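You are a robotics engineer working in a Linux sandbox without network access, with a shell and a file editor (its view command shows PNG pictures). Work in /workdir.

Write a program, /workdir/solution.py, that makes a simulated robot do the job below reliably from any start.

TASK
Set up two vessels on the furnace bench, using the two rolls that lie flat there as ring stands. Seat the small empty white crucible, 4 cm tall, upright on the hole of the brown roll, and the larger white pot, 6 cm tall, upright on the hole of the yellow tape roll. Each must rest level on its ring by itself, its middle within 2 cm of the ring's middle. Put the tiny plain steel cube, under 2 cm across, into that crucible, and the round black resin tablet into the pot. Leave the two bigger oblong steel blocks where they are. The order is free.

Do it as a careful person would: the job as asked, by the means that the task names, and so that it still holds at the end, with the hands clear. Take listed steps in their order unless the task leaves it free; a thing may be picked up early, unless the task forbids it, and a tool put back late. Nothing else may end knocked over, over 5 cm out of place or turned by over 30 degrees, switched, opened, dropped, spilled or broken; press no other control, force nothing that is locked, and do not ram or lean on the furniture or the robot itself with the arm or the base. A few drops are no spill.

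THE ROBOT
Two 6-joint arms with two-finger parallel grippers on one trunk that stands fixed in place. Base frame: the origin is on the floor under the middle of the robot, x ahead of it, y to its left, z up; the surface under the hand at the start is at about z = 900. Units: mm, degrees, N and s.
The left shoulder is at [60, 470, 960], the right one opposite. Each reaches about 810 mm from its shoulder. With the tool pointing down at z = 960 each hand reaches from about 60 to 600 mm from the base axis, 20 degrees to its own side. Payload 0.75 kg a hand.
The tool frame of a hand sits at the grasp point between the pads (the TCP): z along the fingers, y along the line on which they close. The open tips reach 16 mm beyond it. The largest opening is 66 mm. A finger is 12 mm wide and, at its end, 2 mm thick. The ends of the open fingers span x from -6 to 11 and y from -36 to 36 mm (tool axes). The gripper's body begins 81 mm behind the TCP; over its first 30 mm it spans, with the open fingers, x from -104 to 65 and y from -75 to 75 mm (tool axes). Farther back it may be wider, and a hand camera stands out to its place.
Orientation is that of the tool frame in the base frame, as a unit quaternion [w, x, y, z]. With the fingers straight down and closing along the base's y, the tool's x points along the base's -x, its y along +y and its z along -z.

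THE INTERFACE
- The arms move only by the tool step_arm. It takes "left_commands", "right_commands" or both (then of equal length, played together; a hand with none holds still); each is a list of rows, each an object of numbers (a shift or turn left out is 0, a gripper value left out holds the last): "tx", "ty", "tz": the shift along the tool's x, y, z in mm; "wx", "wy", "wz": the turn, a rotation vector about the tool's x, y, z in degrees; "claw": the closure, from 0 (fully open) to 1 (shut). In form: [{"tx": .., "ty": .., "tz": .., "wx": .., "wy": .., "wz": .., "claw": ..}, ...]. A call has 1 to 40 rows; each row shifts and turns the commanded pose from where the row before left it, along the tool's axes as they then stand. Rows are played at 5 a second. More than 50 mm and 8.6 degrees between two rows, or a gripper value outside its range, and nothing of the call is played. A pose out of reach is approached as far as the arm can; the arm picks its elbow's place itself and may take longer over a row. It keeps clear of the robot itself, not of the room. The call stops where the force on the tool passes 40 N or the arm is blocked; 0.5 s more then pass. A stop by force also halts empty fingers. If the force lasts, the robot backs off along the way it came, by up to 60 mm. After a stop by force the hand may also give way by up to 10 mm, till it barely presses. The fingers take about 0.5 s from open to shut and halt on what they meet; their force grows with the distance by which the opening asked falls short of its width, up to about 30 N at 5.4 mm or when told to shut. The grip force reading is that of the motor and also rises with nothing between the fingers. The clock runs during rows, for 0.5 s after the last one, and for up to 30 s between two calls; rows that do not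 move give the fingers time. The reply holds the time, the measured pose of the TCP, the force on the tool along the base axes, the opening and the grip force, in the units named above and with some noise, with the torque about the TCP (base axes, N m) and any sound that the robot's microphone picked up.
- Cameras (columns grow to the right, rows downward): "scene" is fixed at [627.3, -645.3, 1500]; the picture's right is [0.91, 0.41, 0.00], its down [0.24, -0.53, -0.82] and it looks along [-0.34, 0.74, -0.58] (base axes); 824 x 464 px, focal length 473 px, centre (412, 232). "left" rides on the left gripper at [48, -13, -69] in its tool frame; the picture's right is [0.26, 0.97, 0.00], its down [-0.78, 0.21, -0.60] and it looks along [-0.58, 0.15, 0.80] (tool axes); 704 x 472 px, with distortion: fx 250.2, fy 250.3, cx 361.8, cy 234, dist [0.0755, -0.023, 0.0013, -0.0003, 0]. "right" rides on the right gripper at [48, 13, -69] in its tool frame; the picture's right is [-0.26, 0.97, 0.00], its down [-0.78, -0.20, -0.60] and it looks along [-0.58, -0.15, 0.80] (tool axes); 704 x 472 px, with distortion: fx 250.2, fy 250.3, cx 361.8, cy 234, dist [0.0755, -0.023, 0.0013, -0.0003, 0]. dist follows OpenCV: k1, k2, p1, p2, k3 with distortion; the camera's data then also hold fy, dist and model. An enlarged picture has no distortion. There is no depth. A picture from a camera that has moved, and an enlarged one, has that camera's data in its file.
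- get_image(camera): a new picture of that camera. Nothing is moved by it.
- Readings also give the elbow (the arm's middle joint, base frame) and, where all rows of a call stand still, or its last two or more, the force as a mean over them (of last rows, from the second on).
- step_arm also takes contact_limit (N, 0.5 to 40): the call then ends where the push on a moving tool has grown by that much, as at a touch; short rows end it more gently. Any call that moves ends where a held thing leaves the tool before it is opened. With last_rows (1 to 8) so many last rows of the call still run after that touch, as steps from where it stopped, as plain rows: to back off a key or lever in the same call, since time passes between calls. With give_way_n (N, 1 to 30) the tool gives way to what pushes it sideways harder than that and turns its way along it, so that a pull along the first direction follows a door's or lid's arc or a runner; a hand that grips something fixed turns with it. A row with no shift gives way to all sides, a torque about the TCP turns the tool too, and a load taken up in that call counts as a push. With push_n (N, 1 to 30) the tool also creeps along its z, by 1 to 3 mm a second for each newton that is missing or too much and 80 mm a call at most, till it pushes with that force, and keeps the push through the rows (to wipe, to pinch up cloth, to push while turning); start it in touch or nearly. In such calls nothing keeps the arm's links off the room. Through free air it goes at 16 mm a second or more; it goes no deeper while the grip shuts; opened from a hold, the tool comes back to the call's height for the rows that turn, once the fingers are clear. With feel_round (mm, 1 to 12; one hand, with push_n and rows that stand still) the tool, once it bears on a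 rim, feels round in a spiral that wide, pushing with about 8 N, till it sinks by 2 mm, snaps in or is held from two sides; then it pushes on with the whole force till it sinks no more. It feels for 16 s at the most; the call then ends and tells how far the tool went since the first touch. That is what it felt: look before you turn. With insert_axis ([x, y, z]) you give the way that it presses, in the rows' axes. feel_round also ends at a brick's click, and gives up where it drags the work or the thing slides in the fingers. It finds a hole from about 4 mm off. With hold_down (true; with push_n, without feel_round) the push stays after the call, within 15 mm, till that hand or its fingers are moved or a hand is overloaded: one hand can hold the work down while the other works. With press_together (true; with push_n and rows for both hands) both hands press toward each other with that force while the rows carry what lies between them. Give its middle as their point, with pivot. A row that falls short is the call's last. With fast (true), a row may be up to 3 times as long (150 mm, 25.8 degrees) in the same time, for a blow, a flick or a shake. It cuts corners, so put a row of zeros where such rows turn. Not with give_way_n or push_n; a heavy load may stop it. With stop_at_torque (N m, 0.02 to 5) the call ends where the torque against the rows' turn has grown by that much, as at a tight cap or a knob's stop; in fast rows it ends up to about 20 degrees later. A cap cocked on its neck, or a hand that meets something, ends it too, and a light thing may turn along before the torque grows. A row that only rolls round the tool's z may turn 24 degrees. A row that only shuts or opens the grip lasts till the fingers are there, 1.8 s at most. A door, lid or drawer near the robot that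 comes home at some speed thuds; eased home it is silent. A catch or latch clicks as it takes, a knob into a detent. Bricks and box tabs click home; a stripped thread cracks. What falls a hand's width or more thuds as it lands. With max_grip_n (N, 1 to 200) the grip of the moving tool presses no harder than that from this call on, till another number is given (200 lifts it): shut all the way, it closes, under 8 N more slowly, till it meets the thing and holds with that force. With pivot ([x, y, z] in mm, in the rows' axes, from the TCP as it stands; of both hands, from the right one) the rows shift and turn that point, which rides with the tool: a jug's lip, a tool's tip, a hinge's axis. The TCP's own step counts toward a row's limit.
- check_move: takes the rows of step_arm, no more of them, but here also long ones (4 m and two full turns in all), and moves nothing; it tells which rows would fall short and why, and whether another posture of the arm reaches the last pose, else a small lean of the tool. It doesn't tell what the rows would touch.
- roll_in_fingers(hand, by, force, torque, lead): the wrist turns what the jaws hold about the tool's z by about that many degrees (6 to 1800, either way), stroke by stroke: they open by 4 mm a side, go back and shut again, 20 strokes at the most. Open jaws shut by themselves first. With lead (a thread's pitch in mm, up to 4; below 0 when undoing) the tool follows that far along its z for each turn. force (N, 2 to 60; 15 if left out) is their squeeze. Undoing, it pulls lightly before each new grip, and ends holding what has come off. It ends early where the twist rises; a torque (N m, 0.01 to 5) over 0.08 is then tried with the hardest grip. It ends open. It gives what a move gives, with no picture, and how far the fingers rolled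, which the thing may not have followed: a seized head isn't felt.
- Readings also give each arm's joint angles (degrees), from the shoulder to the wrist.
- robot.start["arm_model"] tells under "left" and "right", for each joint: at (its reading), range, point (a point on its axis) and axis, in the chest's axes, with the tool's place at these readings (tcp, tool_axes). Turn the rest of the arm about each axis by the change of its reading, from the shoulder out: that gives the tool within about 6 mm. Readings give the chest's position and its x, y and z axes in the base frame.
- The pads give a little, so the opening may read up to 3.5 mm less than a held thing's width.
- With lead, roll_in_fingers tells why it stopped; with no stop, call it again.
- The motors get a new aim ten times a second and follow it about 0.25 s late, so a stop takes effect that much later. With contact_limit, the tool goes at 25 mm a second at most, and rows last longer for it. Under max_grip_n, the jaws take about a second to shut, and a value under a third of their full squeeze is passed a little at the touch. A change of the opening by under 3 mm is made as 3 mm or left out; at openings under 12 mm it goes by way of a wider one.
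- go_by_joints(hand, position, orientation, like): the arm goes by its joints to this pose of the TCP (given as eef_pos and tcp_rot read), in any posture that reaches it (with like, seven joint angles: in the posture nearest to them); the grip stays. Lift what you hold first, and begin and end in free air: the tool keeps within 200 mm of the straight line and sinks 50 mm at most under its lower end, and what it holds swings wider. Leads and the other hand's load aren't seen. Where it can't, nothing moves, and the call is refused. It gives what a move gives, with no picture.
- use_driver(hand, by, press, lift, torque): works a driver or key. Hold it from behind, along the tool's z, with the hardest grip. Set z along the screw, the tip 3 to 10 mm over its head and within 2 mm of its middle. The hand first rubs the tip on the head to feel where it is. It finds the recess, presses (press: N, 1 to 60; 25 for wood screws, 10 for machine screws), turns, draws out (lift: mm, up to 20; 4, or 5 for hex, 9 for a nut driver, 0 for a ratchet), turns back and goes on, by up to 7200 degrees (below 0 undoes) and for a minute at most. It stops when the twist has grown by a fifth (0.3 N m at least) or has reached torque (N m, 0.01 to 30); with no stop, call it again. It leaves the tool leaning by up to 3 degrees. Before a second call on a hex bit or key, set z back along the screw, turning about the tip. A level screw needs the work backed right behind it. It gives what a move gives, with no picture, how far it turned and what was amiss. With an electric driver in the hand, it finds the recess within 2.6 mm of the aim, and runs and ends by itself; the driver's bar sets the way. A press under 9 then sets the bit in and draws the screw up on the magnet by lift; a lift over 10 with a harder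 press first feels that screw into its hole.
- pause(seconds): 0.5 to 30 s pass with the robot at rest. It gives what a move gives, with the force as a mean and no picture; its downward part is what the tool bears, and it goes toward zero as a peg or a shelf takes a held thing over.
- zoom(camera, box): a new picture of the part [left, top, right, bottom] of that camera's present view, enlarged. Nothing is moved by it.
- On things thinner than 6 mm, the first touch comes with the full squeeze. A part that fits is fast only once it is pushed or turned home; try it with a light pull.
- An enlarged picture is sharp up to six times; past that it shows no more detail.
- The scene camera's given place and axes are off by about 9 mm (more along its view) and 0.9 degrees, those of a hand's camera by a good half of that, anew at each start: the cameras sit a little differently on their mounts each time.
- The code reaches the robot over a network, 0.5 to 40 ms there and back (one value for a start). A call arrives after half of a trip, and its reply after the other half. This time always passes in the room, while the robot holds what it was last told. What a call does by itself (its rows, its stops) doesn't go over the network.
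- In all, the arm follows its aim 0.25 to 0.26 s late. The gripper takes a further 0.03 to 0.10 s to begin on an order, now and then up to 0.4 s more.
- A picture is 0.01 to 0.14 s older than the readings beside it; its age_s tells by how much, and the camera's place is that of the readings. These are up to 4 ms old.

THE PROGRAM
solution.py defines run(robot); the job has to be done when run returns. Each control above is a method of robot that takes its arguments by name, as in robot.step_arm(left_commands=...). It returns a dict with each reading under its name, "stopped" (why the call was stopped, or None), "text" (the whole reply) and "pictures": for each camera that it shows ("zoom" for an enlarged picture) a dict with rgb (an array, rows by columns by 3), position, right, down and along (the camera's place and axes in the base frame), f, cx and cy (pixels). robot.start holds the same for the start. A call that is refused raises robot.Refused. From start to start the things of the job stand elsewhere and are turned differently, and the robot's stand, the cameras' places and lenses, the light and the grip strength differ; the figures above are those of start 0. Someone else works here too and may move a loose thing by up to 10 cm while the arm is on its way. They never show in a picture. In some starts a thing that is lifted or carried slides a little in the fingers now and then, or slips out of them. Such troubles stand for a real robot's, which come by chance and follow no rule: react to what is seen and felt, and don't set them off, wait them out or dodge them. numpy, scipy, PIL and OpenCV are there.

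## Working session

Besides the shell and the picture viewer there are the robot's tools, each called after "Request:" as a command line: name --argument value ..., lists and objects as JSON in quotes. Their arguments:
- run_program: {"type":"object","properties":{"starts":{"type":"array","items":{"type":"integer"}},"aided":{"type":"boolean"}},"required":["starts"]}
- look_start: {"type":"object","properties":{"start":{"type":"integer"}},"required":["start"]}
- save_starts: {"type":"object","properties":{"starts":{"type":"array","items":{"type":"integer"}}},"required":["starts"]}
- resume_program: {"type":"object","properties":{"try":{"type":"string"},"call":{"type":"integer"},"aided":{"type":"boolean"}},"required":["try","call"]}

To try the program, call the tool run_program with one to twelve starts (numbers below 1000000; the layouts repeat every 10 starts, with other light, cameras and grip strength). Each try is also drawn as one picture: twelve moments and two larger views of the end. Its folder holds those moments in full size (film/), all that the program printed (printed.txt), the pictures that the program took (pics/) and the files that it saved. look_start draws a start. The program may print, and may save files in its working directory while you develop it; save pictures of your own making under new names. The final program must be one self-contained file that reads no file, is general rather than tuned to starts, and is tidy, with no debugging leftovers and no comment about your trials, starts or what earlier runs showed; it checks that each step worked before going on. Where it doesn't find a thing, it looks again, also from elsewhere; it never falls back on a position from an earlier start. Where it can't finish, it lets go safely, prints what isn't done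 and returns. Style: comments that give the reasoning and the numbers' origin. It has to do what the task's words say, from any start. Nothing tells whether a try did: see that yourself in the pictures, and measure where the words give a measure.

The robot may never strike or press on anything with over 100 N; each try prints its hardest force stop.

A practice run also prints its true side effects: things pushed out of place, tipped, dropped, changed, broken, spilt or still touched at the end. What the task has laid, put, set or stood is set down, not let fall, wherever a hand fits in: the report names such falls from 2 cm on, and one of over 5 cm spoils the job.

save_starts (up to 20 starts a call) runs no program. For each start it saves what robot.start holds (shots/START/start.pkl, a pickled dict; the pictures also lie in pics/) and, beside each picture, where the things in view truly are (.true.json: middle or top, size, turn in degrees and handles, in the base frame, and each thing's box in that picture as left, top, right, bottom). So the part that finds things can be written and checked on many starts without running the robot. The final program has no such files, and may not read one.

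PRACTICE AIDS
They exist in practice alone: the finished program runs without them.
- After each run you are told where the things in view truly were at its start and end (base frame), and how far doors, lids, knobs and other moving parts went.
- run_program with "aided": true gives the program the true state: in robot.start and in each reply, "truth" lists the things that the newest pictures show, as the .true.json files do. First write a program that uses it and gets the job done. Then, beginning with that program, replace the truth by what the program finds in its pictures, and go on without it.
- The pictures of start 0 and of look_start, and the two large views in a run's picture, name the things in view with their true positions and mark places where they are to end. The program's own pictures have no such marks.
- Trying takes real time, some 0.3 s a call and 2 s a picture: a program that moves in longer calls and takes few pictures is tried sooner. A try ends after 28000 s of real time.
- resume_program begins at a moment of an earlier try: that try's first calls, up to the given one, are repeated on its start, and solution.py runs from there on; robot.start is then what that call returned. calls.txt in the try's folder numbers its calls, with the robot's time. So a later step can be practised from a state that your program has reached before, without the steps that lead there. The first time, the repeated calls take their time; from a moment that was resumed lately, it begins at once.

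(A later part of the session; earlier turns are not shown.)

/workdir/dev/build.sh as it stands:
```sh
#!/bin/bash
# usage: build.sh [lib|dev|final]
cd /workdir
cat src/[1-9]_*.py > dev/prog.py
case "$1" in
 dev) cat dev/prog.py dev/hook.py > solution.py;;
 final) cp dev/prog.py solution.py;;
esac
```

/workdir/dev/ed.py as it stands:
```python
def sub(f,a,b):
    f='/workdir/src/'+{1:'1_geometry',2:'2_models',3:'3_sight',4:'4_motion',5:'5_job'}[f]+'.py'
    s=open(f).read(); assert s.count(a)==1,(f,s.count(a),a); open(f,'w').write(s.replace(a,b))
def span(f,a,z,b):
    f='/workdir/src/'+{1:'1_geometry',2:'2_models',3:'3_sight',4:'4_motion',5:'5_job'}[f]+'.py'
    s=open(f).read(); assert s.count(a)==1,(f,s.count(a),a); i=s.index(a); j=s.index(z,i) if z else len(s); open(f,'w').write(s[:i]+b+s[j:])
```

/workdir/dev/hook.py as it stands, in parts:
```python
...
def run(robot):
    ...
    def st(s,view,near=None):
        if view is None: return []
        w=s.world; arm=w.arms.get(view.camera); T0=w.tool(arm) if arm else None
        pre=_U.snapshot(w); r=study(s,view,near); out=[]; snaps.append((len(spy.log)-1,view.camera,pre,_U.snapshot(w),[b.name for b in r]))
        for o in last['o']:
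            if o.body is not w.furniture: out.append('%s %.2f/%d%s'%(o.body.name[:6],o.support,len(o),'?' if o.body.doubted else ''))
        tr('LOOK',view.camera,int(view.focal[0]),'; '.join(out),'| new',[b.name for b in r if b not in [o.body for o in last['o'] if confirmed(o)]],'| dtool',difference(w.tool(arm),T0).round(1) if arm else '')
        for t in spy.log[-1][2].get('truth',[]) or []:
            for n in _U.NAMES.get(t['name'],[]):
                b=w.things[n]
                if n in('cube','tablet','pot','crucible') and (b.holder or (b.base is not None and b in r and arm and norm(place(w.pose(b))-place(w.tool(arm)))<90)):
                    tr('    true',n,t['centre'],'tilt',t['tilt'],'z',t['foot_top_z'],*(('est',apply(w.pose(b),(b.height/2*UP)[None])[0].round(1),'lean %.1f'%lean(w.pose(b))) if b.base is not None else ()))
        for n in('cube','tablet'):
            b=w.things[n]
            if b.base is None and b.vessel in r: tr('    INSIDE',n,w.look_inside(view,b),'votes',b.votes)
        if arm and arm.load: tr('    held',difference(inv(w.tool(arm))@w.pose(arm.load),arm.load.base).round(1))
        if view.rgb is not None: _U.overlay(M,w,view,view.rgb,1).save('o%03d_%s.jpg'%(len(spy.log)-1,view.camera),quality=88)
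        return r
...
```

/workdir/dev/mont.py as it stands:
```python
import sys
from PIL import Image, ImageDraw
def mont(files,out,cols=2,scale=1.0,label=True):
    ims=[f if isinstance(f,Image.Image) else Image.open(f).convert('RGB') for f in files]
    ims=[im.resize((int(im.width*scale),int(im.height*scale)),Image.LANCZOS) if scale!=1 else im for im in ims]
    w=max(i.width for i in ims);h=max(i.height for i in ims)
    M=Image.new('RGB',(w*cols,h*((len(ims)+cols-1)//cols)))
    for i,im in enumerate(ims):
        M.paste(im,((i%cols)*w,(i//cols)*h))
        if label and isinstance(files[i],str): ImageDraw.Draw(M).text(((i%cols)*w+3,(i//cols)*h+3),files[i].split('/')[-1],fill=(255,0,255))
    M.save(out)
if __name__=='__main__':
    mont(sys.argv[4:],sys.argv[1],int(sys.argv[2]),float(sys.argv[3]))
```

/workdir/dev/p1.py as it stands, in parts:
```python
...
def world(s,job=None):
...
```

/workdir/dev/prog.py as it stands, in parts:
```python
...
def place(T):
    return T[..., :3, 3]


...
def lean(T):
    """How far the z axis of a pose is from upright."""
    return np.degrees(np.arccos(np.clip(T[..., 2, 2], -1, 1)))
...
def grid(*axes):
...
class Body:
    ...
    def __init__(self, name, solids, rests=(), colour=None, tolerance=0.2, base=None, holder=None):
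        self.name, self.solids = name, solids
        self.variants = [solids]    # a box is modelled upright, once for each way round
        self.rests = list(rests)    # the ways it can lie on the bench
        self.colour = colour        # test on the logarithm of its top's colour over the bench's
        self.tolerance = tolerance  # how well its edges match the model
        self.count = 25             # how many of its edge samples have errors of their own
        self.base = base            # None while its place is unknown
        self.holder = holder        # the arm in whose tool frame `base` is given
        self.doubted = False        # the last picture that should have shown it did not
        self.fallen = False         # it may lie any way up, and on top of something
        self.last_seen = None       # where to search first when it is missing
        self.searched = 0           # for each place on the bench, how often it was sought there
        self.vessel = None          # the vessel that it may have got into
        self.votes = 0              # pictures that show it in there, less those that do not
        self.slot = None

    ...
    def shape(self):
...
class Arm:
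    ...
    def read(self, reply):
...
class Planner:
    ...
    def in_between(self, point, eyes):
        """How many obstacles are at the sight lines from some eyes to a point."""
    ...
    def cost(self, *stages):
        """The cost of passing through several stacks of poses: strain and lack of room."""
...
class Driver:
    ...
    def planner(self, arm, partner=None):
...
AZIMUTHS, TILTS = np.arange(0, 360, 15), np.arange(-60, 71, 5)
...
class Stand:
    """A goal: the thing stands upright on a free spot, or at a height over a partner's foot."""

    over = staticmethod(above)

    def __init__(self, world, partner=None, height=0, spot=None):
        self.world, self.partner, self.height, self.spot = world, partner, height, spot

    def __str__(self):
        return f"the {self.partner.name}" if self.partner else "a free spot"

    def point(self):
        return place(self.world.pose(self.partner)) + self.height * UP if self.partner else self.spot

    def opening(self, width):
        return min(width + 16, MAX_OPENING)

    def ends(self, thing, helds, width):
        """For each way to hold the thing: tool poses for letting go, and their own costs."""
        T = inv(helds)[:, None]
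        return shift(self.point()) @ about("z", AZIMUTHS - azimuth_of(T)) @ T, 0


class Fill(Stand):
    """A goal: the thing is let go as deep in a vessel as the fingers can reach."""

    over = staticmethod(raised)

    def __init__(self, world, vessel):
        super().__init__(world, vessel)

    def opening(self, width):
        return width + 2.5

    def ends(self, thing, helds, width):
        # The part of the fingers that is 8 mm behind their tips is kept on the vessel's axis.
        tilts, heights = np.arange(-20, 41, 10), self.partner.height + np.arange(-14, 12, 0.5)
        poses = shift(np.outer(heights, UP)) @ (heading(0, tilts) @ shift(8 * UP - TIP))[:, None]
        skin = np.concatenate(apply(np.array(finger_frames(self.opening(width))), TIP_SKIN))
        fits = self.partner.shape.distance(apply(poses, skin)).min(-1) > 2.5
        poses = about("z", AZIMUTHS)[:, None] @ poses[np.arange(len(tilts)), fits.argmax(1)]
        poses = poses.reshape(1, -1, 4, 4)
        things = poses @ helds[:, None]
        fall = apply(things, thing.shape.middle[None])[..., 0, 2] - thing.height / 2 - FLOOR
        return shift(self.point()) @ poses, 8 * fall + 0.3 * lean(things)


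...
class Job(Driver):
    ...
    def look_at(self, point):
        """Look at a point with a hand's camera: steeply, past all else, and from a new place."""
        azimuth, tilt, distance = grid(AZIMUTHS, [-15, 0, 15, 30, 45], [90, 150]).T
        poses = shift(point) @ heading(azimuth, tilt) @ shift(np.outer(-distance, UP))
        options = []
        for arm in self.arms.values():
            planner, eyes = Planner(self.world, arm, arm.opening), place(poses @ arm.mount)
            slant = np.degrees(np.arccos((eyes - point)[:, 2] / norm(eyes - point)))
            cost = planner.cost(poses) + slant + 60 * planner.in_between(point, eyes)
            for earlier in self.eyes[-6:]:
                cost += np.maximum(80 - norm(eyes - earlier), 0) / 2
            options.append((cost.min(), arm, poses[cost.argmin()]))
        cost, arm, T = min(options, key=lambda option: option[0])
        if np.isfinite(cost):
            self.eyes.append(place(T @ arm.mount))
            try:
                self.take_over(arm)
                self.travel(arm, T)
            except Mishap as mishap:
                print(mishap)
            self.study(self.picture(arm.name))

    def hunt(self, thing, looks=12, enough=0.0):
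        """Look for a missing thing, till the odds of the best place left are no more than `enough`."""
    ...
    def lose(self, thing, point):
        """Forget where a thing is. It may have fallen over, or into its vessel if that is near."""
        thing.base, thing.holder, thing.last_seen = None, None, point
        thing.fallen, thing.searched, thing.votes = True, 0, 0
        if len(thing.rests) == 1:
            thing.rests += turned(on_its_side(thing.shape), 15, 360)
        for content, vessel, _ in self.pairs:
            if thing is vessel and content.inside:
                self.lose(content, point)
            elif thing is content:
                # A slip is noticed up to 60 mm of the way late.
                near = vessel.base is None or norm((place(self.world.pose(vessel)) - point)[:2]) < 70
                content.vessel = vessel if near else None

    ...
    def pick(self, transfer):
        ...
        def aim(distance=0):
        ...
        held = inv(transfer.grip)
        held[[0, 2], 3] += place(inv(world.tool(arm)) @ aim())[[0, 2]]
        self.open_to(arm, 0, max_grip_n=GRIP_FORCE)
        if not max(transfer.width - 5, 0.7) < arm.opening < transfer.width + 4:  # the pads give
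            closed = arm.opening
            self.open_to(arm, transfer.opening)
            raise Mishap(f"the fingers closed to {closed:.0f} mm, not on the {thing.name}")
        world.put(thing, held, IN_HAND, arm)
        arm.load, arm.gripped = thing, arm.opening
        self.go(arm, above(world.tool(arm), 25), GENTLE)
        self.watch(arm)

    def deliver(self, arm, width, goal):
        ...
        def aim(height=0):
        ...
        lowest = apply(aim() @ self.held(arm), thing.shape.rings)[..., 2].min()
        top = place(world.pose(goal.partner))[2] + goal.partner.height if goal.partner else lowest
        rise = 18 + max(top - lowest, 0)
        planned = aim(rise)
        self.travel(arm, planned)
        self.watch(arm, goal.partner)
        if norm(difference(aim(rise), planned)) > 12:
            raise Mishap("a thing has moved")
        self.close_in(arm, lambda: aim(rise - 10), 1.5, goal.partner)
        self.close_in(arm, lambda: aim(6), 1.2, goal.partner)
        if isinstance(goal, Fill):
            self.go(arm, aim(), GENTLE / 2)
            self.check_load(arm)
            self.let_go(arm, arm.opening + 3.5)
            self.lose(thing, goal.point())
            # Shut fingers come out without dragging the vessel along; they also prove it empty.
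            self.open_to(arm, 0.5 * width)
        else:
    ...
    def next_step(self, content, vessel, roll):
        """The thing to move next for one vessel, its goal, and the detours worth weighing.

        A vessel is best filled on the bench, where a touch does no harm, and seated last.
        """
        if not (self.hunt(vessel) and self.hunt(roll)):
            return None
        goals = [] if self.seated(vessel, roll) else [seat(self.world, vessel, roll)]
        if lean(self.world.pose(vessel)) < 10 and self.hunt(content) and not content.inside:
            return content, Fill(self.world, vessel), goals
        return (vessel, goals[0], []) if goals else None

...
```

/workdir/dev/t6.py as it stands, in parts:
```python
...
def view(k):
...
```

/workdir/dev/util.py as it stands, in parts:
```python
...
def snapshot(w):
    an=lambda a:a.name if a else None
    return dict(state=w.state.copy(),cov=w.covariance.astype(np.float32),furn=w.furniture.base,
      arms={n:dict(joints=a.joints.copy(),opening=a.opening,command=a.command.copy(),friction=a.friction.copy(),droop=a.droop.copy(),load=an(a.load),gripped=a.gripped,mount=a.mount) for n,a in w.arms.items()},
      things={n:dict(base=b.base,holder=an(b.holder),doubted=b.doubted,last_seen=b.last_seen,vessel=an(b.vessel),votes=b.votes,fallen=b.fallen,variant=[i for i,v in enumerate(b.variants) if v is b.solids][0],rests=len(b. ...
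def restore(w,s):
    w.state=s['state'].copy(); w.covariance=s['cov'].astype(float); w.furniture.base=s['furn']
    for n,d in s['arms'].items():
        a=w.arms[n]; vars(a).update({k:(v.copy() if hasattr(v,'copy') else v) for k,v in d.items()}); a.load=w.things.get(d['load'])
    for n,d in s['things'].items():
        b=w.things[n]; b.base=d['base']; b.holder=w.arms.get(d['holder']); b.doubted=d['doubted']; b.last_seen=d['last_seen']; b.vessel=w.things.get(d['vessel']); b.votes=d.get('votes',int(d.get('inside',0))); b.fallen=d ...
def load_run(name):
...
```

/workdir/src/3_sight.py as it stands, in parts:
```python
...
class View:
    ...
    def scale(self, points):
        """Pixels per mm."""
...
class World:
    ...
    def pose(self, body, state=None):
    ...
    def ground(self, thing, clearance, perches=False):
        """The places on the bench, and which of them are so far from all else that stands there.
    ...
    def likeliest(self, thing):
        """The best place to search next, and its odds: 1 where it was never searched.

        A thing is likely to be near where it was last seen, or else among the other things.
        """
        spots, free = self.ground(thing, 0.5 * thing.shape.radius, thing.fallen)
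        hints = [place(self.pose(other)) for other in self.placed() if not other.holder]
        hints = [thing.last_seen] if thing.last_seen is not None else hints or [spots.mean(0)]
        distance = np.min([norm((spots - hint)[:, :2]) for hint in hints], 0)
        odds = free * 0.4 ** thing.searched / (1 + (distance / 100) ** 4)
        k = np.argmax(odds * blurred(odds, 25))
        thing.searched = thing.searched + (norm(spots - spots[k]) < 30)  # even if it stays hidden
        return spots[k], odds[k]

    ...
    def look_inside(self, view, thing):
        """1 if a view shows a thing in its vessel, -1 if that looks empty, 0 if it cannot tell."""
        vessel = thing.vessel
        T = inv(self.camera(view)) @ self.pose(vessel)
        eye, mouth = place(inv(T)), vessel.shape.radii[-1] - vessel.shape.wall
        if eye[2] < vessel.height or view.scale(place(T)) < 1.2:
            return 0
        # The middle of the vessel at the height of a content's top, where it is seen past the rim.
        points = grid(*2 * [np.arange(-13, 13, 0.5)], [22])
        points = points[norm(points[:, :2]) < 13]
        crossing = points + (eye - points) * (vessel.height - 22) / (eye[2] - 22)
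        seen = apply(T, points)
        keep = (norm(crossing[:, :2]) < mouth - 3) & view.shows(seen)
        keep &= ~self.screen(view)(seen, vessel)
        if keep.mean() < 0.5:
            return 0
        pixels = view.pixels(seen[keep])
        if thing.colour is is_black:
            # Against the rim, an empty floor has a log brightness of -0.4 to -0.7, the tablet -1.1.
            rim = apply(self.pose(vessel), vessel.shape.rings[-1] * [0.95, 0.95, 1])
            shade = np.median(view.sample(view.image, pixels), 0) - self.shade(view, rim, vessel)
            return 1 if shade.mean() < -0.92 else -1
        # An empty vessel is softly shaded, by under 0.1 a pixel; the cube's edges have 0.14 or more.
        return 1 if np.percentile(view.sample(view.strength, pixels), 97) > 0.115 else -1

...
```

```bash
cd /workdir/dev; python3 - <<'E'
from ed import *
sub(5,"grid(AZIMUTHS, [-15, 0, 15, 30, 45], [90, 150]).T","grid(AZIMUTHS, np.arange(-45, 46, 15), [85, 150]).T")
sub(5,"cost = planner.cost(poses) + slant + 60 * planner.in_between(point, eyes)","cost = planner.cost(poses) + slant + distance / 3 + 60 * planner.in_between(point, eyes)")
sub(3,"""        if eye[2] < vessel.height or view.scale(place(T)) < 1.2:
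""","""        if eye[2] < vessel.height or view.scale(place(T)) * mouth < 22:
""")
sub(2,"""        self.fallen = False         # it may lie any way up, and on top of something
""","""        self.handled = False        # it may since have come to lie on top of something
""")
sub(3,"spots, free = self.ground(thing, 0.5 * thing.shape.radius, thing.fallen)\n        hints","spots, free = self.ground(thing, 0.5 * thing.shape.radius, thing.handled)\n        hints")
sub(3,"0.5 * thing.shape.radius, thing.fallen)","0.5 * thing.shape.radius, thing.handled)")
sub(5,"""        thing.fallen, thing.searched, thing.votes = True, 0, 0
""","""        thing.searched, thing.votes = 0, 0
""")
sub(5,"""        arm.load, arm.gripped = thing, arm.opening
""","""        arm.load, arm.gripped, thing.handled = thing, arm.opening, True
""")
sub(5,"""        if lean(self.world.pose(vessel)) < 10 and self.hunt(content) and not content.inside:
""","""        # What has most likely gone into its vessel, though no picture tells yet, is not sought long.
        looks = 2 if content.vessel and content.votes == 0 else 12
        if lean(self.world.pose(vessel)) < 10 and self.hunt(content, looks) and not content.inside:
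""")
sub(5,"""    over = staticmethod(above)
""","""    over, within = staticmethod(above), 2.0
""")
sub(5,"""    over = staticmethod(raised)
""","""    over, within = staticmethod(raised), 1.2
""")
sub(5,"aim(rise - 10), 1.5, goal.partner)","aim(rise - 10), 2.0, goal.partner)")
sub(5,"aim(6), 1.2, goal.partner)","aim(6), goal.within, goal.partner)")
f='/workdir/dev/util.py'; s=open(f).read(); s=s.replace("fallen=b.fallen","handled=b.handled").replace("b.fallen=d.get('fallen',False)","b.handled=d.get('handled',False)"); open(f,'w').write(s)
f='/workdir/dev/hook.py'; s=open(f).read(); s=s.replace("if b.base is None and b.vessel in r: tr(","if b.base is None and b.vessel in r and (w.look_inside(view,b) or not b.votes): tr("); open(f,'w').write(s)
E
./build.sh dev
```

```text
(no output)
```

Request:
run_program --starts '[20,22,25,27,28,23]' --aided true

```text
start 20: the program ran to its end; ended at 175 s after 115 calls; force stops 0; side effects: none; picture: runs/015_start20/film.png
truly, at the start (base frame, mm): crucible middle [427.0, -158.0, 920.0], turned 56.0 degrees; emery cloth roll middle [548.0, 8.0, 920.0], turned 18.0 degrees; dosing pot middle [382.0, 197.0, 930.0], turned 55.0 degrees; tape roll middle [305.0, 89.0, 925.0], turned -178.0 degrees; steel section middle [456.0, -287.0, 907.0], turned -49.0 degrees; resin tablet middle [419.0, -68.0, 911.0], turned -46.0 degrees; steel test block middle [340.0, -159.0, 908.0], turned -100.0 degrees; steel test block middle [340.0, -9.0, 908.0], turned -80.0 degrees; curing oven door middle [439.0, 383.0, 1207.0], turned to 0.0 degrees (shut 0.0, open 110.0); glued stud pair middle [320.0, 400.0, 938.0], turned 90.0 degrees; quench furnace drop gate middle [638.0, -220.0, 1083.0], slid to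 0.0 (shut 0.0, open 122.0); quench furnace lid middle [681.0, -220.0, 1166.0], turned to -0.0 degrees (shut 0.0, open 100.0); quench pot middle [635.0, -220.0, 968.0], turned 90.0 degrees; curing oven heat dial middle [435.0, 451.0, 962.0], turned to 0.0 degrees (shut 0.0, open 180.0)
truly, at the end (base frame, mm): crucible middle [544.0, 7.0, 945.0], turned 9.0 degrees; emery cloth roll middle [544.0, 7.0, 920.0], turned 17.0 degrees; dosing pot middle [305.0, 90.0, 980.0], turned -7.0 degrees; tape roll middle [305.0, 89.0, 925.0], turned -178.0 degrees; resin tablet middle [304.0, 95.0, 965.0], turned -54.0 degrees; glued stud pair middle [330.0, 500.0, 938.0], turned 90.0 degrees; glued stud pair middle [320.0, 400.0, 938.0], turned 90.0 degrees; curing oven door middle [439.0, 383.0, 1207.0], turned to 0.0 degrees (shut 0.0, open 110.0); curing oven heat dial middle [435.0, 451.0, 962.0], turned to 0.0 degrees (shut 0.0, open 180.0); curing oven power switch middle [435.0, 569.0, 962.0], turned to 0.0 degrees (shut 0.0, open 90.0); quench furnace heat switch middle [505.0, -422.0, 966.0], turned to 0.0 degrees (shut 0.0, open 90.0); steel test block middle [340.0, -159.0, 908.0], turned -100.0 degrees
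truly, parts that move: curing oven door turns from 0 (shut) to 110 (open) degrees: 0 at the start, 0 to 0 on the way, 0 at the end; quench furnace drop gate slides from 0 (shut) to 122 (open) mm: 0 at the start, 0 to 0 on the way, 0 at the end; quench furnace lid turns from 0 (shut) to 100 (open) degrees: -0 at the start, -0 to -0 on the way, -0 at the end; curing oven heat dial turns from 0 (shut) to 180 (open) degrees: 0 at the start, 0 to 0 on the way, 0 at the end; curing oven power switch turns from 0 (shut) to 90 (open) degrees: 0 at the start, 0 to 0 on the way, 0 at the end; quench furnace heat switch turns from 0 (shut) to 90 (open) degrees: 0 at the start, 0 to 0 on the way, 0 at the end
right hand: the cube to the crucible
from near by, the cube lies otherwise than was thought
right hand: the cube to the crucible
right hand: the crucible to the brown roll
left hand: the pot to the yellow roll
left hand: the tablet to the pot
Both vessels are seated and filled.
calls 116 real 311 cpu 36

start 22: the program ran to its end; ended at 200 s after 139 calls; force stops 0; side effects: none; picture: runs/015_start22/film.png
truly, at the start (base frame, mm): crucible middle [571.0, -327.0, 920.0], turned -76.0 degrees; emery cloth roll middle [542.0, -131.0, 920.0], turned 179.0 degrees; dosing pot middle [459.0, 187.0, 930.0], turned -82.0 degrees; tape roll middle [481.0, 56.0, 925.0], turned -160.0 degrees; steel section middle [498.0, -340.0, 907.0], turned 90.0 degrees; resin tablet middle [397.0, -132.0, 911.0], turned -61.0 degrees; steel test block middle [440.0, -44.0, 908.0], turned -80.0 degrees; curing oven door middle [539.0, 333.0, 1207.0], turned to 0.0 degrees (shut 0.0, open 110.0); glued stud pair middle [420.0, 350.0, 938.0], turned 90.0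 degrees; steel test block middle [440.0, -194.0, 908.0], turned -100.0 degrees
truly, at the end (base frame, mm): crucible middle [544.0, -130.0, 945.0], turned -102.0 degrees; emery cloth roll middle [544.0, -130.0, 920.0], turned 178.0 degrees; dosing pot middle [484.0, 53.0, 980.0], turned -97.0 degrees; tape roll middle [482.0, 56.0, 925.0], turned -160.0 degrees; resin tablet middle [480.0, 51.0, 965.0], turned -33.0 degrees; glued stud pair middle [430.0, 450.0, 938.0], turned 90.0 degrees; glued stud pair middle [420.0, 350.0, 938.0], turned 90.0 degrees; curing oven power switch middle [535.0, 519.0, 962.0], turned to 0.0 degrees (shut 0.0, open 90.0); curing oven door middle [539.0, 333.0, 1207.0], turned to 0.0 degrees (shut 0.0, open 110.0); curing oven heat dial middle [535.0, 401.0, 962.0], turned to -0.0 degrees (shut 0.0, open 180.0); steel test block middle [440.0, -194.0, 908.0], turned -100.0 degrees; quench furnace heat switch middle [605.0, -472.0, 966.0], turned to 0.0 degrees (shut 0.0, open 90.0)
truly, parts that move: curing oven door turns from 0 (shut) to 110 (open) degrees: 0 at the start, 0 to 0 on the way, 0 at the end; quench furnace heat switch turns from 0 (shut) to 90 (open) degrees: 0 at the start, 0 to 0 on the way, 0 at the end; curing oven heat dial turns from 0 (shut) to 180 (open) degrees: -0 at the start, -0 to -0 on the way, -0 at the end; curing oven power switch turns from 0 (shut) to 90 (open) degrees: 0 at the start, 0 to 0 on the way, 0 at the end; quench furnace drop gate slides from 0 (shut) to 122 (open) mm: 0 at the start, 0 to 0 on the way, 0 at the end; quench furnace lid turns from 0 (shut) to 100 (open) degrees: -0 at the start, -0 to -0 on the way, -0 at the end
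right hand: the crucible to the brown roll
right hand: the cube to the crucible
from near by, the cube lies otherwise than was thought
right hand: the cube to the crucible
from near by, the cube lies otherwise than was thought
right hand: the cube to the crucible
left hand: the tablet to the pot
left hand: the pot to the yellow roll
Both vessels are seated and filled.
calls 140 real 344 cpu 40

start 25: the program ran to its end; ended at 228 s after 160 calls; force stops 0; side effects: none; picture: runs/015_start25/film.png
truly, at the start (base frame, mm): crucible middle [465.0, -211.0, 920.0], turned -30.0 degrees; emery cloth roll middle [584.0, 34.0, 920.0], turned 83.0 degrees; dosing pot middle [400.0, 307.0, 930.0], turned 91.0 degrees; tape roll middle [345.0, 143.0, 925.0], turned 83.0 degrees; steel section middle [371.0, -150.0, 907.0], turned -164.0 degrees; resin tablet middle [282.0, 10.0, 911.0], turned -15.0 degrees; steel test block middle [389.0, -100.0, 908.0], turned -100.0 degrees; steel test block middle [389.0, 50.0, 908.0], turned -80.0 degrees; curing oven door middle [439.0, 383.0, 1207.0], turned to 0.0 degrees (shut 0.0, open 110.0); glued stud pair middle [320.0, 400.0, 938.0], turned 90.0 degrees; quench furnace drop gate middle [638.0, -220.0, 1083.0], slid to 0.0 (shut 0.0, open 122.0); quench furnace lid middle [681.0, -220.0, 1166.0], turned to -0.0 degrees (shut 0.0, open 100.0); quench pot middle [635.0, -220.0, 968.0], turned 90.0 degrees
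truly, at the end (base frame, mm): crucible middle [587.0, 33.0, 945.0], turned 1.0 degrees; emery cloth roll middle [587.0, 33.0, 920.0], turned 84.0 degrees; dosing pot middle [347.0, 143.0, 980.0], turned 59.0 degrees; tape roll middle [345.0, 143.0, 925.0], turned 83.0 degrees; steel section middle [586.0, 32.0, 937.0], turned -135.0 degrees; resin tablet middle [349.0, 148.0, 972.0], turned -18.0 degrees; glued stud pair middle [330.0, 500.0, 938.0], turned 90.0 degrees; glued stud pair middle [320.0, 400.0, 938.0], turned 90.0 degrees; curing oven door middle [439.0, 383.0, 1207.0], turned to 0.0 degrees (shut 0.0, open 110.0); quench furnace heat switch middle [505.0, -422.0, 966.0], turned to 0.0 degrees (shut 0.0, open 90.0)
truly, parts that move: curing oven door turns from 0 (shut) to 110 (open) degrees: 0 at the start, 0 to 0 on the way, 0 at the end; quench furnace drop gate slides from 0 (shut) to 122 (open) mm: 0 at the start, 0 to 0 on the way, 0 at the end; quench furnace lid turns from 0 (shut) to 100 (open) degrees: -0 at the start, -0 to -0 on the way, -0 at the end; curing oven power switch turns from 0 (shut) to 90 (open) degrees: 0 at the start, 0 to 0 on the way, 0 at the end; quench furnace heat switch turns from 0 (shut) to 90 (open) degrees: 0 at the start, 0 to 0 on the way, 0 at the end; curing oven heat dial turns from 0 (shut) to 180 (open) degrees: -0 at the start, -0 to -0 on the way, -0 at the end
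right hand: the cube to the crucible
right hand: the crucible to the brown roll
left hand: the crucible to the brown roll
left hand: the crucible to the brown roll
left hand: the pot to the yellow roll
left hand: the tablet to the pot
Both vessels are seated and filled.
calls 161 real 404 cpu 41

start 27: the program ran to its end; ended at 183 s after 119 calls; force stops 0; side effects: none; picture: runs/015_start27/film.png
truly, at the start (base frame, mm): crucible middle [351.0, -197.0, 920.0], turned 15.0 degrees; emery cloth roll middle [510.0, -48.0, 920.0], turned 49.0 degrees; dosing pot middle [350.0, 333.0, 930.0], turned 90.0 degrees; tape roll middle [334.0, 211.0, 925.0], turned -89.0 degrees; steel section middle [427.0, -300.0, 907.0], turned 125.0 degrees; resin tablet middle [317.0, -90.0, 911.0], turned 167.0 degrees; steel test block middle [390.0, 51.0, 908.0], turned -80.0 degrees; steel test block middle [390.0, -99.0, 908.0], turned -100.0 degrees; quench furnace heat switch middle [555.0, -272.0, 966.0], turned to 0.0 degrees (shut 0.0, open 90.0); quench furnace drop gate middle [688.0, -70.0, 1083.0], slid to 0.0 (shut 0.0, open 122.0)
truly, at the end (base frame, mm): crucible middle [507.0, -48.0, 944.0], turned -30.0 degrees; emery cloth roll middle [507.0, -48.0, 920.0], turned 48.0 degrees; dosing pot middle [337.0, 210.0, 980.0], turned 60.0 degrees; tape roll middle [334.0, 211.0, 925.0], turned -89.0 degrees; steel section middle [507.0, -48.0, 936.0], turned -165.0 degrees; resin tablet middle [333.0, 214.0, 965.0], turned 166.0 degrees; glued stud pair middle [370.0, 550.0, 938.0], turned 90.0 degrees; curing oven door middle [489.0, 533.0, 1207.0], turned to 0.0 degrees (shut 0.0, open 110.0); glued stud pair middle [380.0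, 650.0, 938.0], turned 90.0 degrees; quench furnace heat switch middle [555.0, -272.0, 966.0], turned to 0.0 degrees (shut 0.0, open 90.0)
truly, parts that move: quench furnace heat switch turns from 0 (shut) to 90 (open) degrees: 0 at the start, 0 to 0 on the way, 0 at the end; quench furnace drop gate slides from 0 (shut) to 122 (open) mm: 0 at the start, 0 to 0 on the way, 0 at the end; curing oven heat dial turns from 0 (shut) to 180 (open) degrees: -0 at the start, -0 to -0 on the way, -0 at the end; curing oven power switch turns from 0 (shut) to 90 (open) degrees: 0 at the start, 0 to 0 on the way, 0 at the end; curing oven door turns from 0 (shut) to 110 (open) degrees: 0 at the start, 0 to 0 on the way, 0 at the end; quench furnace lid turns from 0 (shut) to 100 (open) degrees: -0 at the start, -0 to -0 on the way, -0 at the end
right hand: the cube to the crucible
from near by, the cube lies otherwise than was thought
right hand: the cube to the crucible
from near by, the cube lies otherwise than was thought
right hand: the cube to the crucible
right hand: the crucible to the brown roll
left hand: the tablet to the pot
left hand: the pot to the yellow roll
Both vessels are seated and filled.
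calls 120 real 328 cpu 43

start 28: the program ran to its end; ended at 284 s after 188 calls; force stops 0; side effects: none; picture: runs/015_start28/film.png
truly, at the start (base frame, mm): crucible middle [503.0, -239.0, 920.0], turned -175.0 degrees; emery cloth roll middle [630.0, 40.0, 920.0], turned -8.0 degrees; dosing pot middle [497.0, 323.0, 930.0], turned -165.0 degrees; tape roll middle [456.0, 168.0, 925.0], turned 31.0 degrees; steel section middle [379.0, -139.0, 907.0], turned -143.0 degrees; resin tablet middle [399.0, 1.0, 911.0], turned 81.0 degrees; steel test block middle [440.0, -86.0, 908.0], turned -100.0 degrees; steel test block middle [440.0, 64.0, 908.0], turned -80.0 degrees; glued stud pair middle [420.0, 350.0, 938.0], turned 90.0 degrees; curing oven door middle [539.0, 333.0, 1207.0], turned to 0.0 degrees (shut 0.0, open 110.0); glued stud pair middle [430.0, 450.0, 938.0], turned 90.0 degrees; curing oven heat dial middle [535.0, 401.0, 962.0], turned to -0.0 degrees (shut 0.0, open 180.0)
truly, at the end (base frame, mm): crucible middle [630.0, 41.0, 945.0], turned 122.0 degrees; emery cloth roll middle [630.0, 41.0, 920.0], turned -9.0 degrees; dosing pot middle [457.0, 167.0, 980.0], turned -179.0 degrees; tape roll middle [456.0, 168.0, 925.0], turned 31.0 degrees; resin tablet middle [460.0, 167.0, 972.0], turned 153.0 degrees; glued stud pair middle [430.0, 450.0, 938.0], turned 90.0 degrees; glued stud pair middle [420.0, 350.0, 938.0], turned 90.0 degrees; curing oven door middle [539.0, 333.0, 1207.0], turned to 0.0 degrees (shut 0.0, open 110.0); curing oven heat dial middle [535.0, 401.0, 962.0], turned to -0.0 degrees (shut 0.0, open 180.0); quench furnace heat switch middle [605.0, -472.0, 966.0], turned to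 -0.0 degrees (shut 0.0, open 90.0)
truly, parts that move: curing oven door turns from 0 (shut) to 110 (open) degrees: 0 at the start, 0 to 0 on the way, 0 at the end; curing oven heat dial turns from 0 (shut) to 180 (open) degrees: -0 at the start, -0 to -0 on the way, -0 at the end; curing oven power switch turns from 0 (shut) to 90 (open) degrees: 0 at the start, 0 to 0 on the way, 0 at the end; quench furnace drop gate slides from 0 (shut) to 122 (open) mm: 0 at the start, 0 to 0 on the way, 0 at the end; quench furnace heat switch turns from 0 (shut) to 90 (open) degrees: -0 at the start, -0 to -0 on the way, -0 at the end; quench furnace lid turns from 0 (shut) to 100 (open) degrees: -0 at the start, -0 to -0 on the way, -0 at the end
right hand: the cube to the crucible
from near by, the cube lies otherwise than was thought
right hand: the cube to the crucible
right hand: the crucible to the brown roll
left hand: the pot to a free spot
right hand: the tablet to the pot
left hand: the pot to the yellow roll
right hand: the crucible to the brown roll
Both vessels are seated and filled.
calls 189 real 509 cpu 48

start 23: the program ran to its end; ended at 262 s after 125 calls; force stops 0; side effects: none; picture: runs/015_start23/film.png
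truly, at the start (base frame, mm): crucible middle [429.0, -288.0, 920.0], turned 62.0 degrees; emery cloth roll middle [621.0, -3.0, 920.0], turned -109.0 degrees; dosing pot middle [424.0, 269.0, 930.0], turned 17.0 degrees; tape roll middle [484.0, 40.0, 925.0], turned 0.0 degrees; steel section middle [541.0, -267.0, 907.0], turned -10.0 degrees; resin tablet middle [415.0, -129.0, 911.0], turned -94.0 degrees; glued stud pair middle [380.0, 450.0, 938.0], turned 90.0 degrees; curing oven door middle [489.0, 333.0, 1207.0], turned to 0.0 degrees (shut 0.0, open 110.0); steel test block middle [390.0, -188.0, 908.0], turned -100.0 degrees; glued stud pair middle [370.0, 350.0, 938.0], turned 90.0 degrees; curing oven power switch middle [485.0, 519.0, 962.0], turned to 0.0 degrees (shut 0.0, open 90.0); curing oven heat dial middle [485.0, 401.0, 962.0], turned to 0.0 degrees (shut 0.0, open 180.0); steel test block middle [390.0, -38.0, 908.0], turned -80.0 degrees; quench furnace drop gate middle [688.0, -270.0, 1083.0], slid to 0.0 (shut 0.0, open 122.0); quench pot middle [685.0, -270.0, 968.0], turned 90.0 degrees; quench furnace lid middle [731.0, -270.0, 1166.0], turned to -0.0 degrees (shut 0.0, open 100.0)
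truly, at the end (base frame, mm): crucible middle [621.0, -3.0, 945.0], turned -8.0 degrees; emery cloth roll middle [621.0, -3.0, 920.0], turned -109.0 degrees; dosing pot middle [424.0, 269.0, 930.0], turned 17.0 degrees; tape roll middle [484.0, 40.0, 925.0], turned 0.0 degrees; steel section middle [620.0, -3.0, 937.0], turned 172.0 degrees; resin tablet middle [415.0, -129.0, 911.0], turned -94.0 degrees; steel test block middle [390.0, -38.0, 908.0], turned -80.0 degrees; glued stud pair middle [380.0, 450.0, 938.0], turned 90.0 degrees; steel test block middle [390.0, -188.0, 908.0], turned -100.0 degrees; glued stud pair middle [370.0, 350.0, 938.0], turned 90.0 degrees; quench furnace drop gate middle [688.0, -270.0, 1083.0], slid to 0.0 (shut 0.0, open 122.0); quench pot middle [685.0, -270.0, 968.0], turned 90.0 degrees; curing oven power switch middle [485.0, 519.0, 962.0], turned to 0.0 degrees (shut 0.0, open 90.0); curing oven door middle [489.0, 333.0, 1207.0], turned to 0.0 degrees (shut 0.0, open 110.0); quench furnace lid middle [731.0, -270.0, 1166.0], turned to -0.0 degrees (shut 0.0, open 100.0); curing oven heat dial middle [485.0, 401.0, 962.0], turned to 0.0 degrees (shut 0.0, open 180.0)
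truly, parts that move: curing oven door turns from 0 (shut) to 110 (open) degrees: 0 at the start, 0 to 0 on the way, 0 at the end; curing oven power switch turns from 0 (shut) to 90 (open) degrees: 0 at the start, 0 to 0 on the way, 0 at the end; curing oven heat dial turns from 0 (shut) to 180 (open) degrees: 0 at the start, 0 to 0 on the way, 0 at the end; quench furnace drop gate slides from 0 (shut) to 122 (open) mm: 0 at the start, 0 to 0 on the way, 0 at the end; quench furnace lid turns from 0 (shut) to 100 (open) degrees: -0 at the start, -0 to -0 on the way, -0 at the end; quench furnace heat switch turns from 0 (shut) to 90 (open) degrees: -0 at the start, -0 to -0 on the way, -0 at the end
 hand: the crucible to the brown roll
left hand: the tablet to the pot
there is no clear way for the right hand
left hand: the tablet to the pot
there is no clear way for the right hand
left hand: the tablet to the pot
there is no clear way for the right hand
left hand: the tablet to the pot
there is no clear way for the right hand
left hand: the tablet to the pot
there is no clear way for the right hand
left hand: the tablet to the pot
there is no clear way for the right hand
left hand: the tablet to the pot
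there is no clear way for the right hand
left hand: the tablet to the pot
there is no clear way for the right hand
left hand: the tablet to the pot
there is no clear way for the right hand
left hand: the tablet to the pot
there is no clear way for the right hand
there is no clear way for the right hand
left hand: the tablet to the pot
there is no clear way for the right hand
left hand: the tablet to the pot
there is no clear way for the right hand
left hand: the tablet to the pot
there is no clear way for the right hand
left hand: the tablet to the pot
there is no clear way for the right hand
left hand: the tablet to the pot
there is no clear way for the right hand
left hand: the tablet to the pot
there is no clear way for the right hand
left hand: the tablet to the pot
there is no clear way for the right hand
left hand: the tablet to the pot
there is no clear way for the right hand
left hand: the tablet to the pot
there is no clear way for the right hand
left hand: the tablet to the pot
there is no clear way for the right hand
there is no clear way for the right hand
left hand: the tablet to the pot
there is no clear way for the right hand
left hand: the tablet to the pot
there is no clear way for the right hand
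left hand: the tablet to the pot
there is no clear way for the right hand
left hand: the tablet to the pot
there is no clear way for the right hand
left hand: the tablet to the pot
there is no clear way for the right hand
left hand: the tablet to the pot
there is no clear way for the right hand
left hand: the tablet to the pot
there is no clear way for the right hand
left hand: the tablet to the pot
there is no clear way for the right hand
left hand: the tablet to the pot
there is no clear way for the right hand
left hand: the tablet to the pot
there is no clear way for the right hand
there is no clear way for the right hand
Not done: the tablet was not seen in the pot; the pot does not sit level on the yellow roll
calls 126 real 528 cpu 143
```

```bash
cd /workdir/runs; cut -c1-170 015_start23/trace.txt | grep -v "INSIDE\|held\|  true" | awk '$1>=60' | head -60 | cut -c1-150; echo; cut -c1-170 015_start25/trace.txt | grep -v "INSIDE\|held" | awk '$1>=40 && $1<=110' | grep -A3 "CLAW\|##" | cut -c1-150
```

```text
60 MOVE right 12 to [455.1 -208.1 992.1] az 105 t 15 miss [0.2 0.4 -0. 0.3 -0.6 0.2] q [66. -11. 93. -65.] F 24 
61 LOOK right 250 crucib 0.63/133; block 0.86/56 | new [] | dtool [0.4 -0.4 -0.2 0.3 -0.1 -0.]
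61 ## right hand: the crucible to the brown roll
62 CLAW right 66.0 -> 65.6 0.1
63 MOVE right 12 to [442.4 -337.5 968.] az 105 t 55 miss [-2. 0.9 -1.5 -0.1 0.3 0.5] q [ 97. 54. 90. -122.] F 5 
64 LOOK right 250 yellow 0.57/72; brown 0.86/44; pot 0.51/43; crucib 0.54/185; tablet 0.54/24; second 0.67/18; stud 0.68/22 | new [] | dtool [-0. -0.6
65 MOVE right 4 to [438.2 -321.7 956.4] az 105 t 55 miss [-0.5 0.2 -1. -0.1 0.1 0.] q [ 99. 55. 86. -122.] F 6 
66 LOOK right 250 yellow 0.63/67; brown 0.97/36; pot 0.86/21; crucib 0.53/206; second 0.38/8; stud 0.59/22 | new [] | dtool [0.1 0. -0.3 -0. 0.1 -0.1]
67 MOVE right 5 to [432.9 -301.9 942.1] az 105 t 55 miss [0.4 1. 0.7 0.1 -0. 0.2] q [101. 57. 83. -123.] F 6 
68 LOOK right 250 yellow 0.79/24; brown 0.75/36; pot 0.85/13; crucib 0.49/249; stud 0.64/14 | new [] | dtool [-0.2 -0. -0.1 -0.1 0.1 -0.]
69 CLAW right 0.0 -> 44.0 13.3
70 MOVE right 6 to [433.6 -305.2 965.2] az 105 t 55 miss [-0.6 -0.4 -2.3 0.1 0.4 -0.1] q [100. 56. 86. -120.] F 11 
71 LOOK right 250 brown 0.60/116; pot 0.48/33; crucib 0.68/250; stud 0.11/9; cube 0.00/86? | new [] | dtool [0. 0. 0.3 -0.1 -0.2 0.]
72 MOVE right 22 to [613.8 -9.7 997.5] az 30 t 55 miss [1.9 -0.6 2.4 0.3 0. -0.2] q [46. -15. 35. 23.] F 32 
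73 LOOK right 250 brown 0.95/311; crucib 0.61/255 | new [] | dtool [1.5 2.8 -1.9 0.2 -0.2 0.2]
74 MOVE right 3 to [616.4 -7.9 987.7] az 30 t 55 miss [-0.8 1.1 0. 0.3 0.2 0.2] q [47. -15. 34. 24.] F 5 
75 LOOK right 250 brown 0.89/296; crucib 0.62/254 | new [] | dtool [0.1 0.1 -0. -0. -0. 0.]
76 MOVE right 4 to [620.2 -5.6 970.7] az 30 t 55 miss [0.2 -0.6 0.8 0.2 0.2 -0.1] q [47. -16. 32. 25.] F 31 
77 LOOK right 250 brown 0.87/357; crucib 0.56/213 | new [] | dtool [0.3 0. -0.1 -0.1 0. 0.]
78 MOVE right 7 to [620. -5.6 955.7] az 30 t 55 miss [1.1 0.5 8.2 0.6 -0.9 -0.] q [49. -19. 29. 27.] F 16 
80 LOOK right 250 brown 0.75/320; crucib 0.57/196 | new [] | dtool [-0. 0.1 0. 0. -0. 0.]
81 MOVE right 2 to [621.3 -5.5 967.4] az 30 t 55 miss [-1.4 0.5 -0.1 0.1 0.1 -0.2] q [46. -15. 33. 25.] F 33 
82 MOVE right 6 to [621.3 -5.5 954.4] az 30 t 55 miss [0.7 0.5 9.6 0.5 -0.7 0.1] q [47. -16. 31. 25.] F 11 
84 LOOK right 250 brown 0.79/323; crucib 0.55/200 | new [] | dtool [0. 0. -0.2 -0. -0. 0.]
85 CLAW right 59.2 -> 59.3 0.1
86 MOVE right 10 to [590.5 -24. 989.3] az 30 t 56 miss [-0.1 -0.6 -5.8 -0.3 0.3 0.1] q [63. -21. 27. 31.] F 29 
87 LOOK right 250 brown 0.89/253; crucib 0.54/147 | new [] | dtool [1.3 0.9 0. -0.1 0. 0.1]
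88 MOVE right 30 to [572.6 -33.4 1007.6] az -150 t 45 miss [0.6 -1.4 3.7 0.4 -0.6 -0.1] q [ 55. -10. 44. -160.] F 13 
89 LOOK right 250 yellow 1.00/69; brown 0.82/200; pot 0.70/27; crucib 0.84/170; second 0.82/11 | new [] | dtool [-0.1 2.1 -0.5 -0.2 -0.2 0.2]
89 ## left hand: the tablet to the pot
89 ## there is no clear way for the right hand
90 LOOK left 250 second 0.80/56 | new [] | dtool [-0.5 0. 1.5 -0.1 0.1 -0.1]
90 ## left hand: the tablet to the pot
90 ## there is no clear way for the right hand
91 LOOK left 250 second 0.84/56 | new [] | dtool [-0.4 0.1 1.1 -0. 0.1 -0.]
91 ## left hand: the tablet to the pot
91 ## there is no clear way for the right hand
92 LOOK left 250 second 0.84/55 | new [] | dtool [-0.3 0.1 0.7 -0. 0. -0.]
92 ## left hand: the tablet to the pot
92 ## there is no clear way for the right hand
93 LOOK left 250 second 0.85/55 | new [] | dtool [-0.3 0.1 0.5 -0. 0. -0.]
93 ## left hand: the tablet to the pot
93 ## there is no clear way for the right hand
94 LOOK left 250 second 0.84/55 | new [] | dtool [-0.3 0.1 0.3 -0. -0. -0.]
94 ## left hand: the tablet to the pot
94 ## there is no clear way for the right hand
95 LOOK left 250 second 0.85/55 | new [] | dtool [-0.2 0.1 0.3 -0. -0. -0.]
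95 ## left hand: the tablet to the pot
95 ## there is no clear way for the right hand
96 LOOK left 250 second 0.85/55 | new [] | dtool [-0.2 0.1 0.2 -0. -0. -0.]
96 ## left hand: the tablet to the pot
96 ## there is no clear way for the right hand
97 LOOK left 250 second 0.85/55 | new [] | dtool [-0.2 0.1 0.1 -0. -0. -0.]
97 ## left hand: the tablet to the pot
97 ## there is no clear way for the right hand
98 LOOK left 250 second 0.85/55 | new [] | dtool [-0.2 0.1 0.1 -0. -0. -0.]
98 ## left hand: the tablet to the pot
98 ## there is no clear way for the right hand
99 LOOK left 250 second 0.85/55 | new [] | dtool [-0.1 0.1 0.1 -0. -0. -0.]
99 ## there is no clear way for the right hand

53 CLAW right 59.2 -> 59.0 0.2
54 MOVE right 9 to [553.1 19.4 991.3] az 30 t 54 miss [0.2 0.3 -8.8 -1. 0.3 0.2] q [57. -29. 34. 38.] F 30 
55 LOOK right 250 brown 0.88/262; crucib 0.56/145 | new [] | dtool [0.9 1.2 0. -0.1 0. 0.1]
55  true crucible [585.0, 35.0, 944.0] tilt 9 z [920.0, 969.0] est [587.9 40.2 944.6] lean 6.3
55 ## left hand: the crucible to the brown roll
56 MOVE right 21 to [220. -469.9 1120.] az -0 t 0 miss [-5.1 -2. 2.1 0.8 -1.7 0.] q [111. -0. 106. 0.] F 9 
57 CLAW left 66.0 -> 66.0 0.1
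58 MOVE left 23 to [543.6 43.1 991.3] az 1 t 56 miss [-7.4 -10.9 -4.8 -0.4 -0. -0.7] q [62. 51. 53. -82.] F 23 
59 LOOK left 250 brown 0.91/263; crucib 0.56/135 | new [] | dtool [2.6 3.6 -1.7 0.6 -0.1 0.2]
59  true crucible [585.0, 35.0, 944.0] tilt 9 z [920.0, 969.0] est [588.7 40.1 944.6] lean 6.5
--
65 CLAW left 0.0 -> 43.0 14.0
66 MOVE left 6 to [578.7 41.9 991.2] az 1 t 55 miss [-1. -2.1 -12.8 0.8 0.5 0.1] q [51. 46. 54. -75.] F 9 
67 LOOK left 250 brown 0.89/308; crucib 0.82/98 | new [] | dtool [-0. -0.1 -0.1 0. -0. -0.]
67  true crucible [581.0, 33.0, 957.0] tilt 4 z [935.0, 980.0] est [583.7 38.7 957.5] lean 5.9
--
81 CLAW left 59.2 -> 59.5 0.1
82 MOVE left 9 to [542.2 39.9 988.] az -0 t 60 miss [0. -0.5 -1. 0. -0.2 -0.3] q [64. 59. 53. -85.] F 27 
83 LOOK left 250 brown 0.92/238; crucib 0.64/143 | new [] | dtool [-0.1 0.1 -0.3 0.1 -0.1 0.]
83  true crucible [586.0, 34.0, 945.0] tilt 3 z [923.0, 967.0] est [588.1 39.8 945.3] lean 4.0
83 ## left hand: the crucible to the brown roll
84 CLAW left 66.0 -> 66.0 0.1
85 MOVE left 1 to [539.9 40.2 989.5] az -0 t 59 miss [-0.5 0.9 -1.6 0.5 0.2 0.] q [63. 56. 54. -83.] F 9 
86 LOOK left 250 brown 0.92/214; crucib 0.60/148 | new [] | dtool [-0.2 -0.2 -0.3 0. -0. -0.]
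86  true crucible [586.0, 34.0, 945.0] tilt 3 z [923.0, 967.0] est [588.1 39.8 945.4] lean 4.2
--
94 CLAW left 0.0 -> 42.5 13.3
95 MOVE left 6 to [574.6 39.4 991.7] az -1 t 59 miss [-0.3 -0.3 -7.2 0.5 0.4 -0.] q [53. 53. 54. -76.] F 10 
96 LOOK left 250 brown 0.79/297; crucib 0.59/234 | new [] | dtool [-0.3 0.5 -0. 0.1 -0. 0.]
96  true crucible [581.0, 33.0, 963.0] tilt 3 z [942.0, 984.0] est [582.5 39.3 963.1] lean 4.4
--
107 CLAW left 59.2 -> 58.8 0.1
108 MOVE left 10 to [546.8 51.8 991.3] az -16 t 55 miss [-0.5 0.9 1.3 -0.1 0. -0.2] q [73. 45. 37. -65.] F 23 
109 LOOK left 250 brown 0.89/237; crucib 0.65/145 | new [] | dtool [0.2 0. -0.2 0. 0. 0.]
109  true crucible [587.0, 33.0, 945.0] tilt 2 z [923.0, 966.0] est [589.7 39.1 945.3] lean 0.8
109 ## left hand: the pot to the yellow roll
110 CLAW left 66.0 -> 65.8 0.1
```

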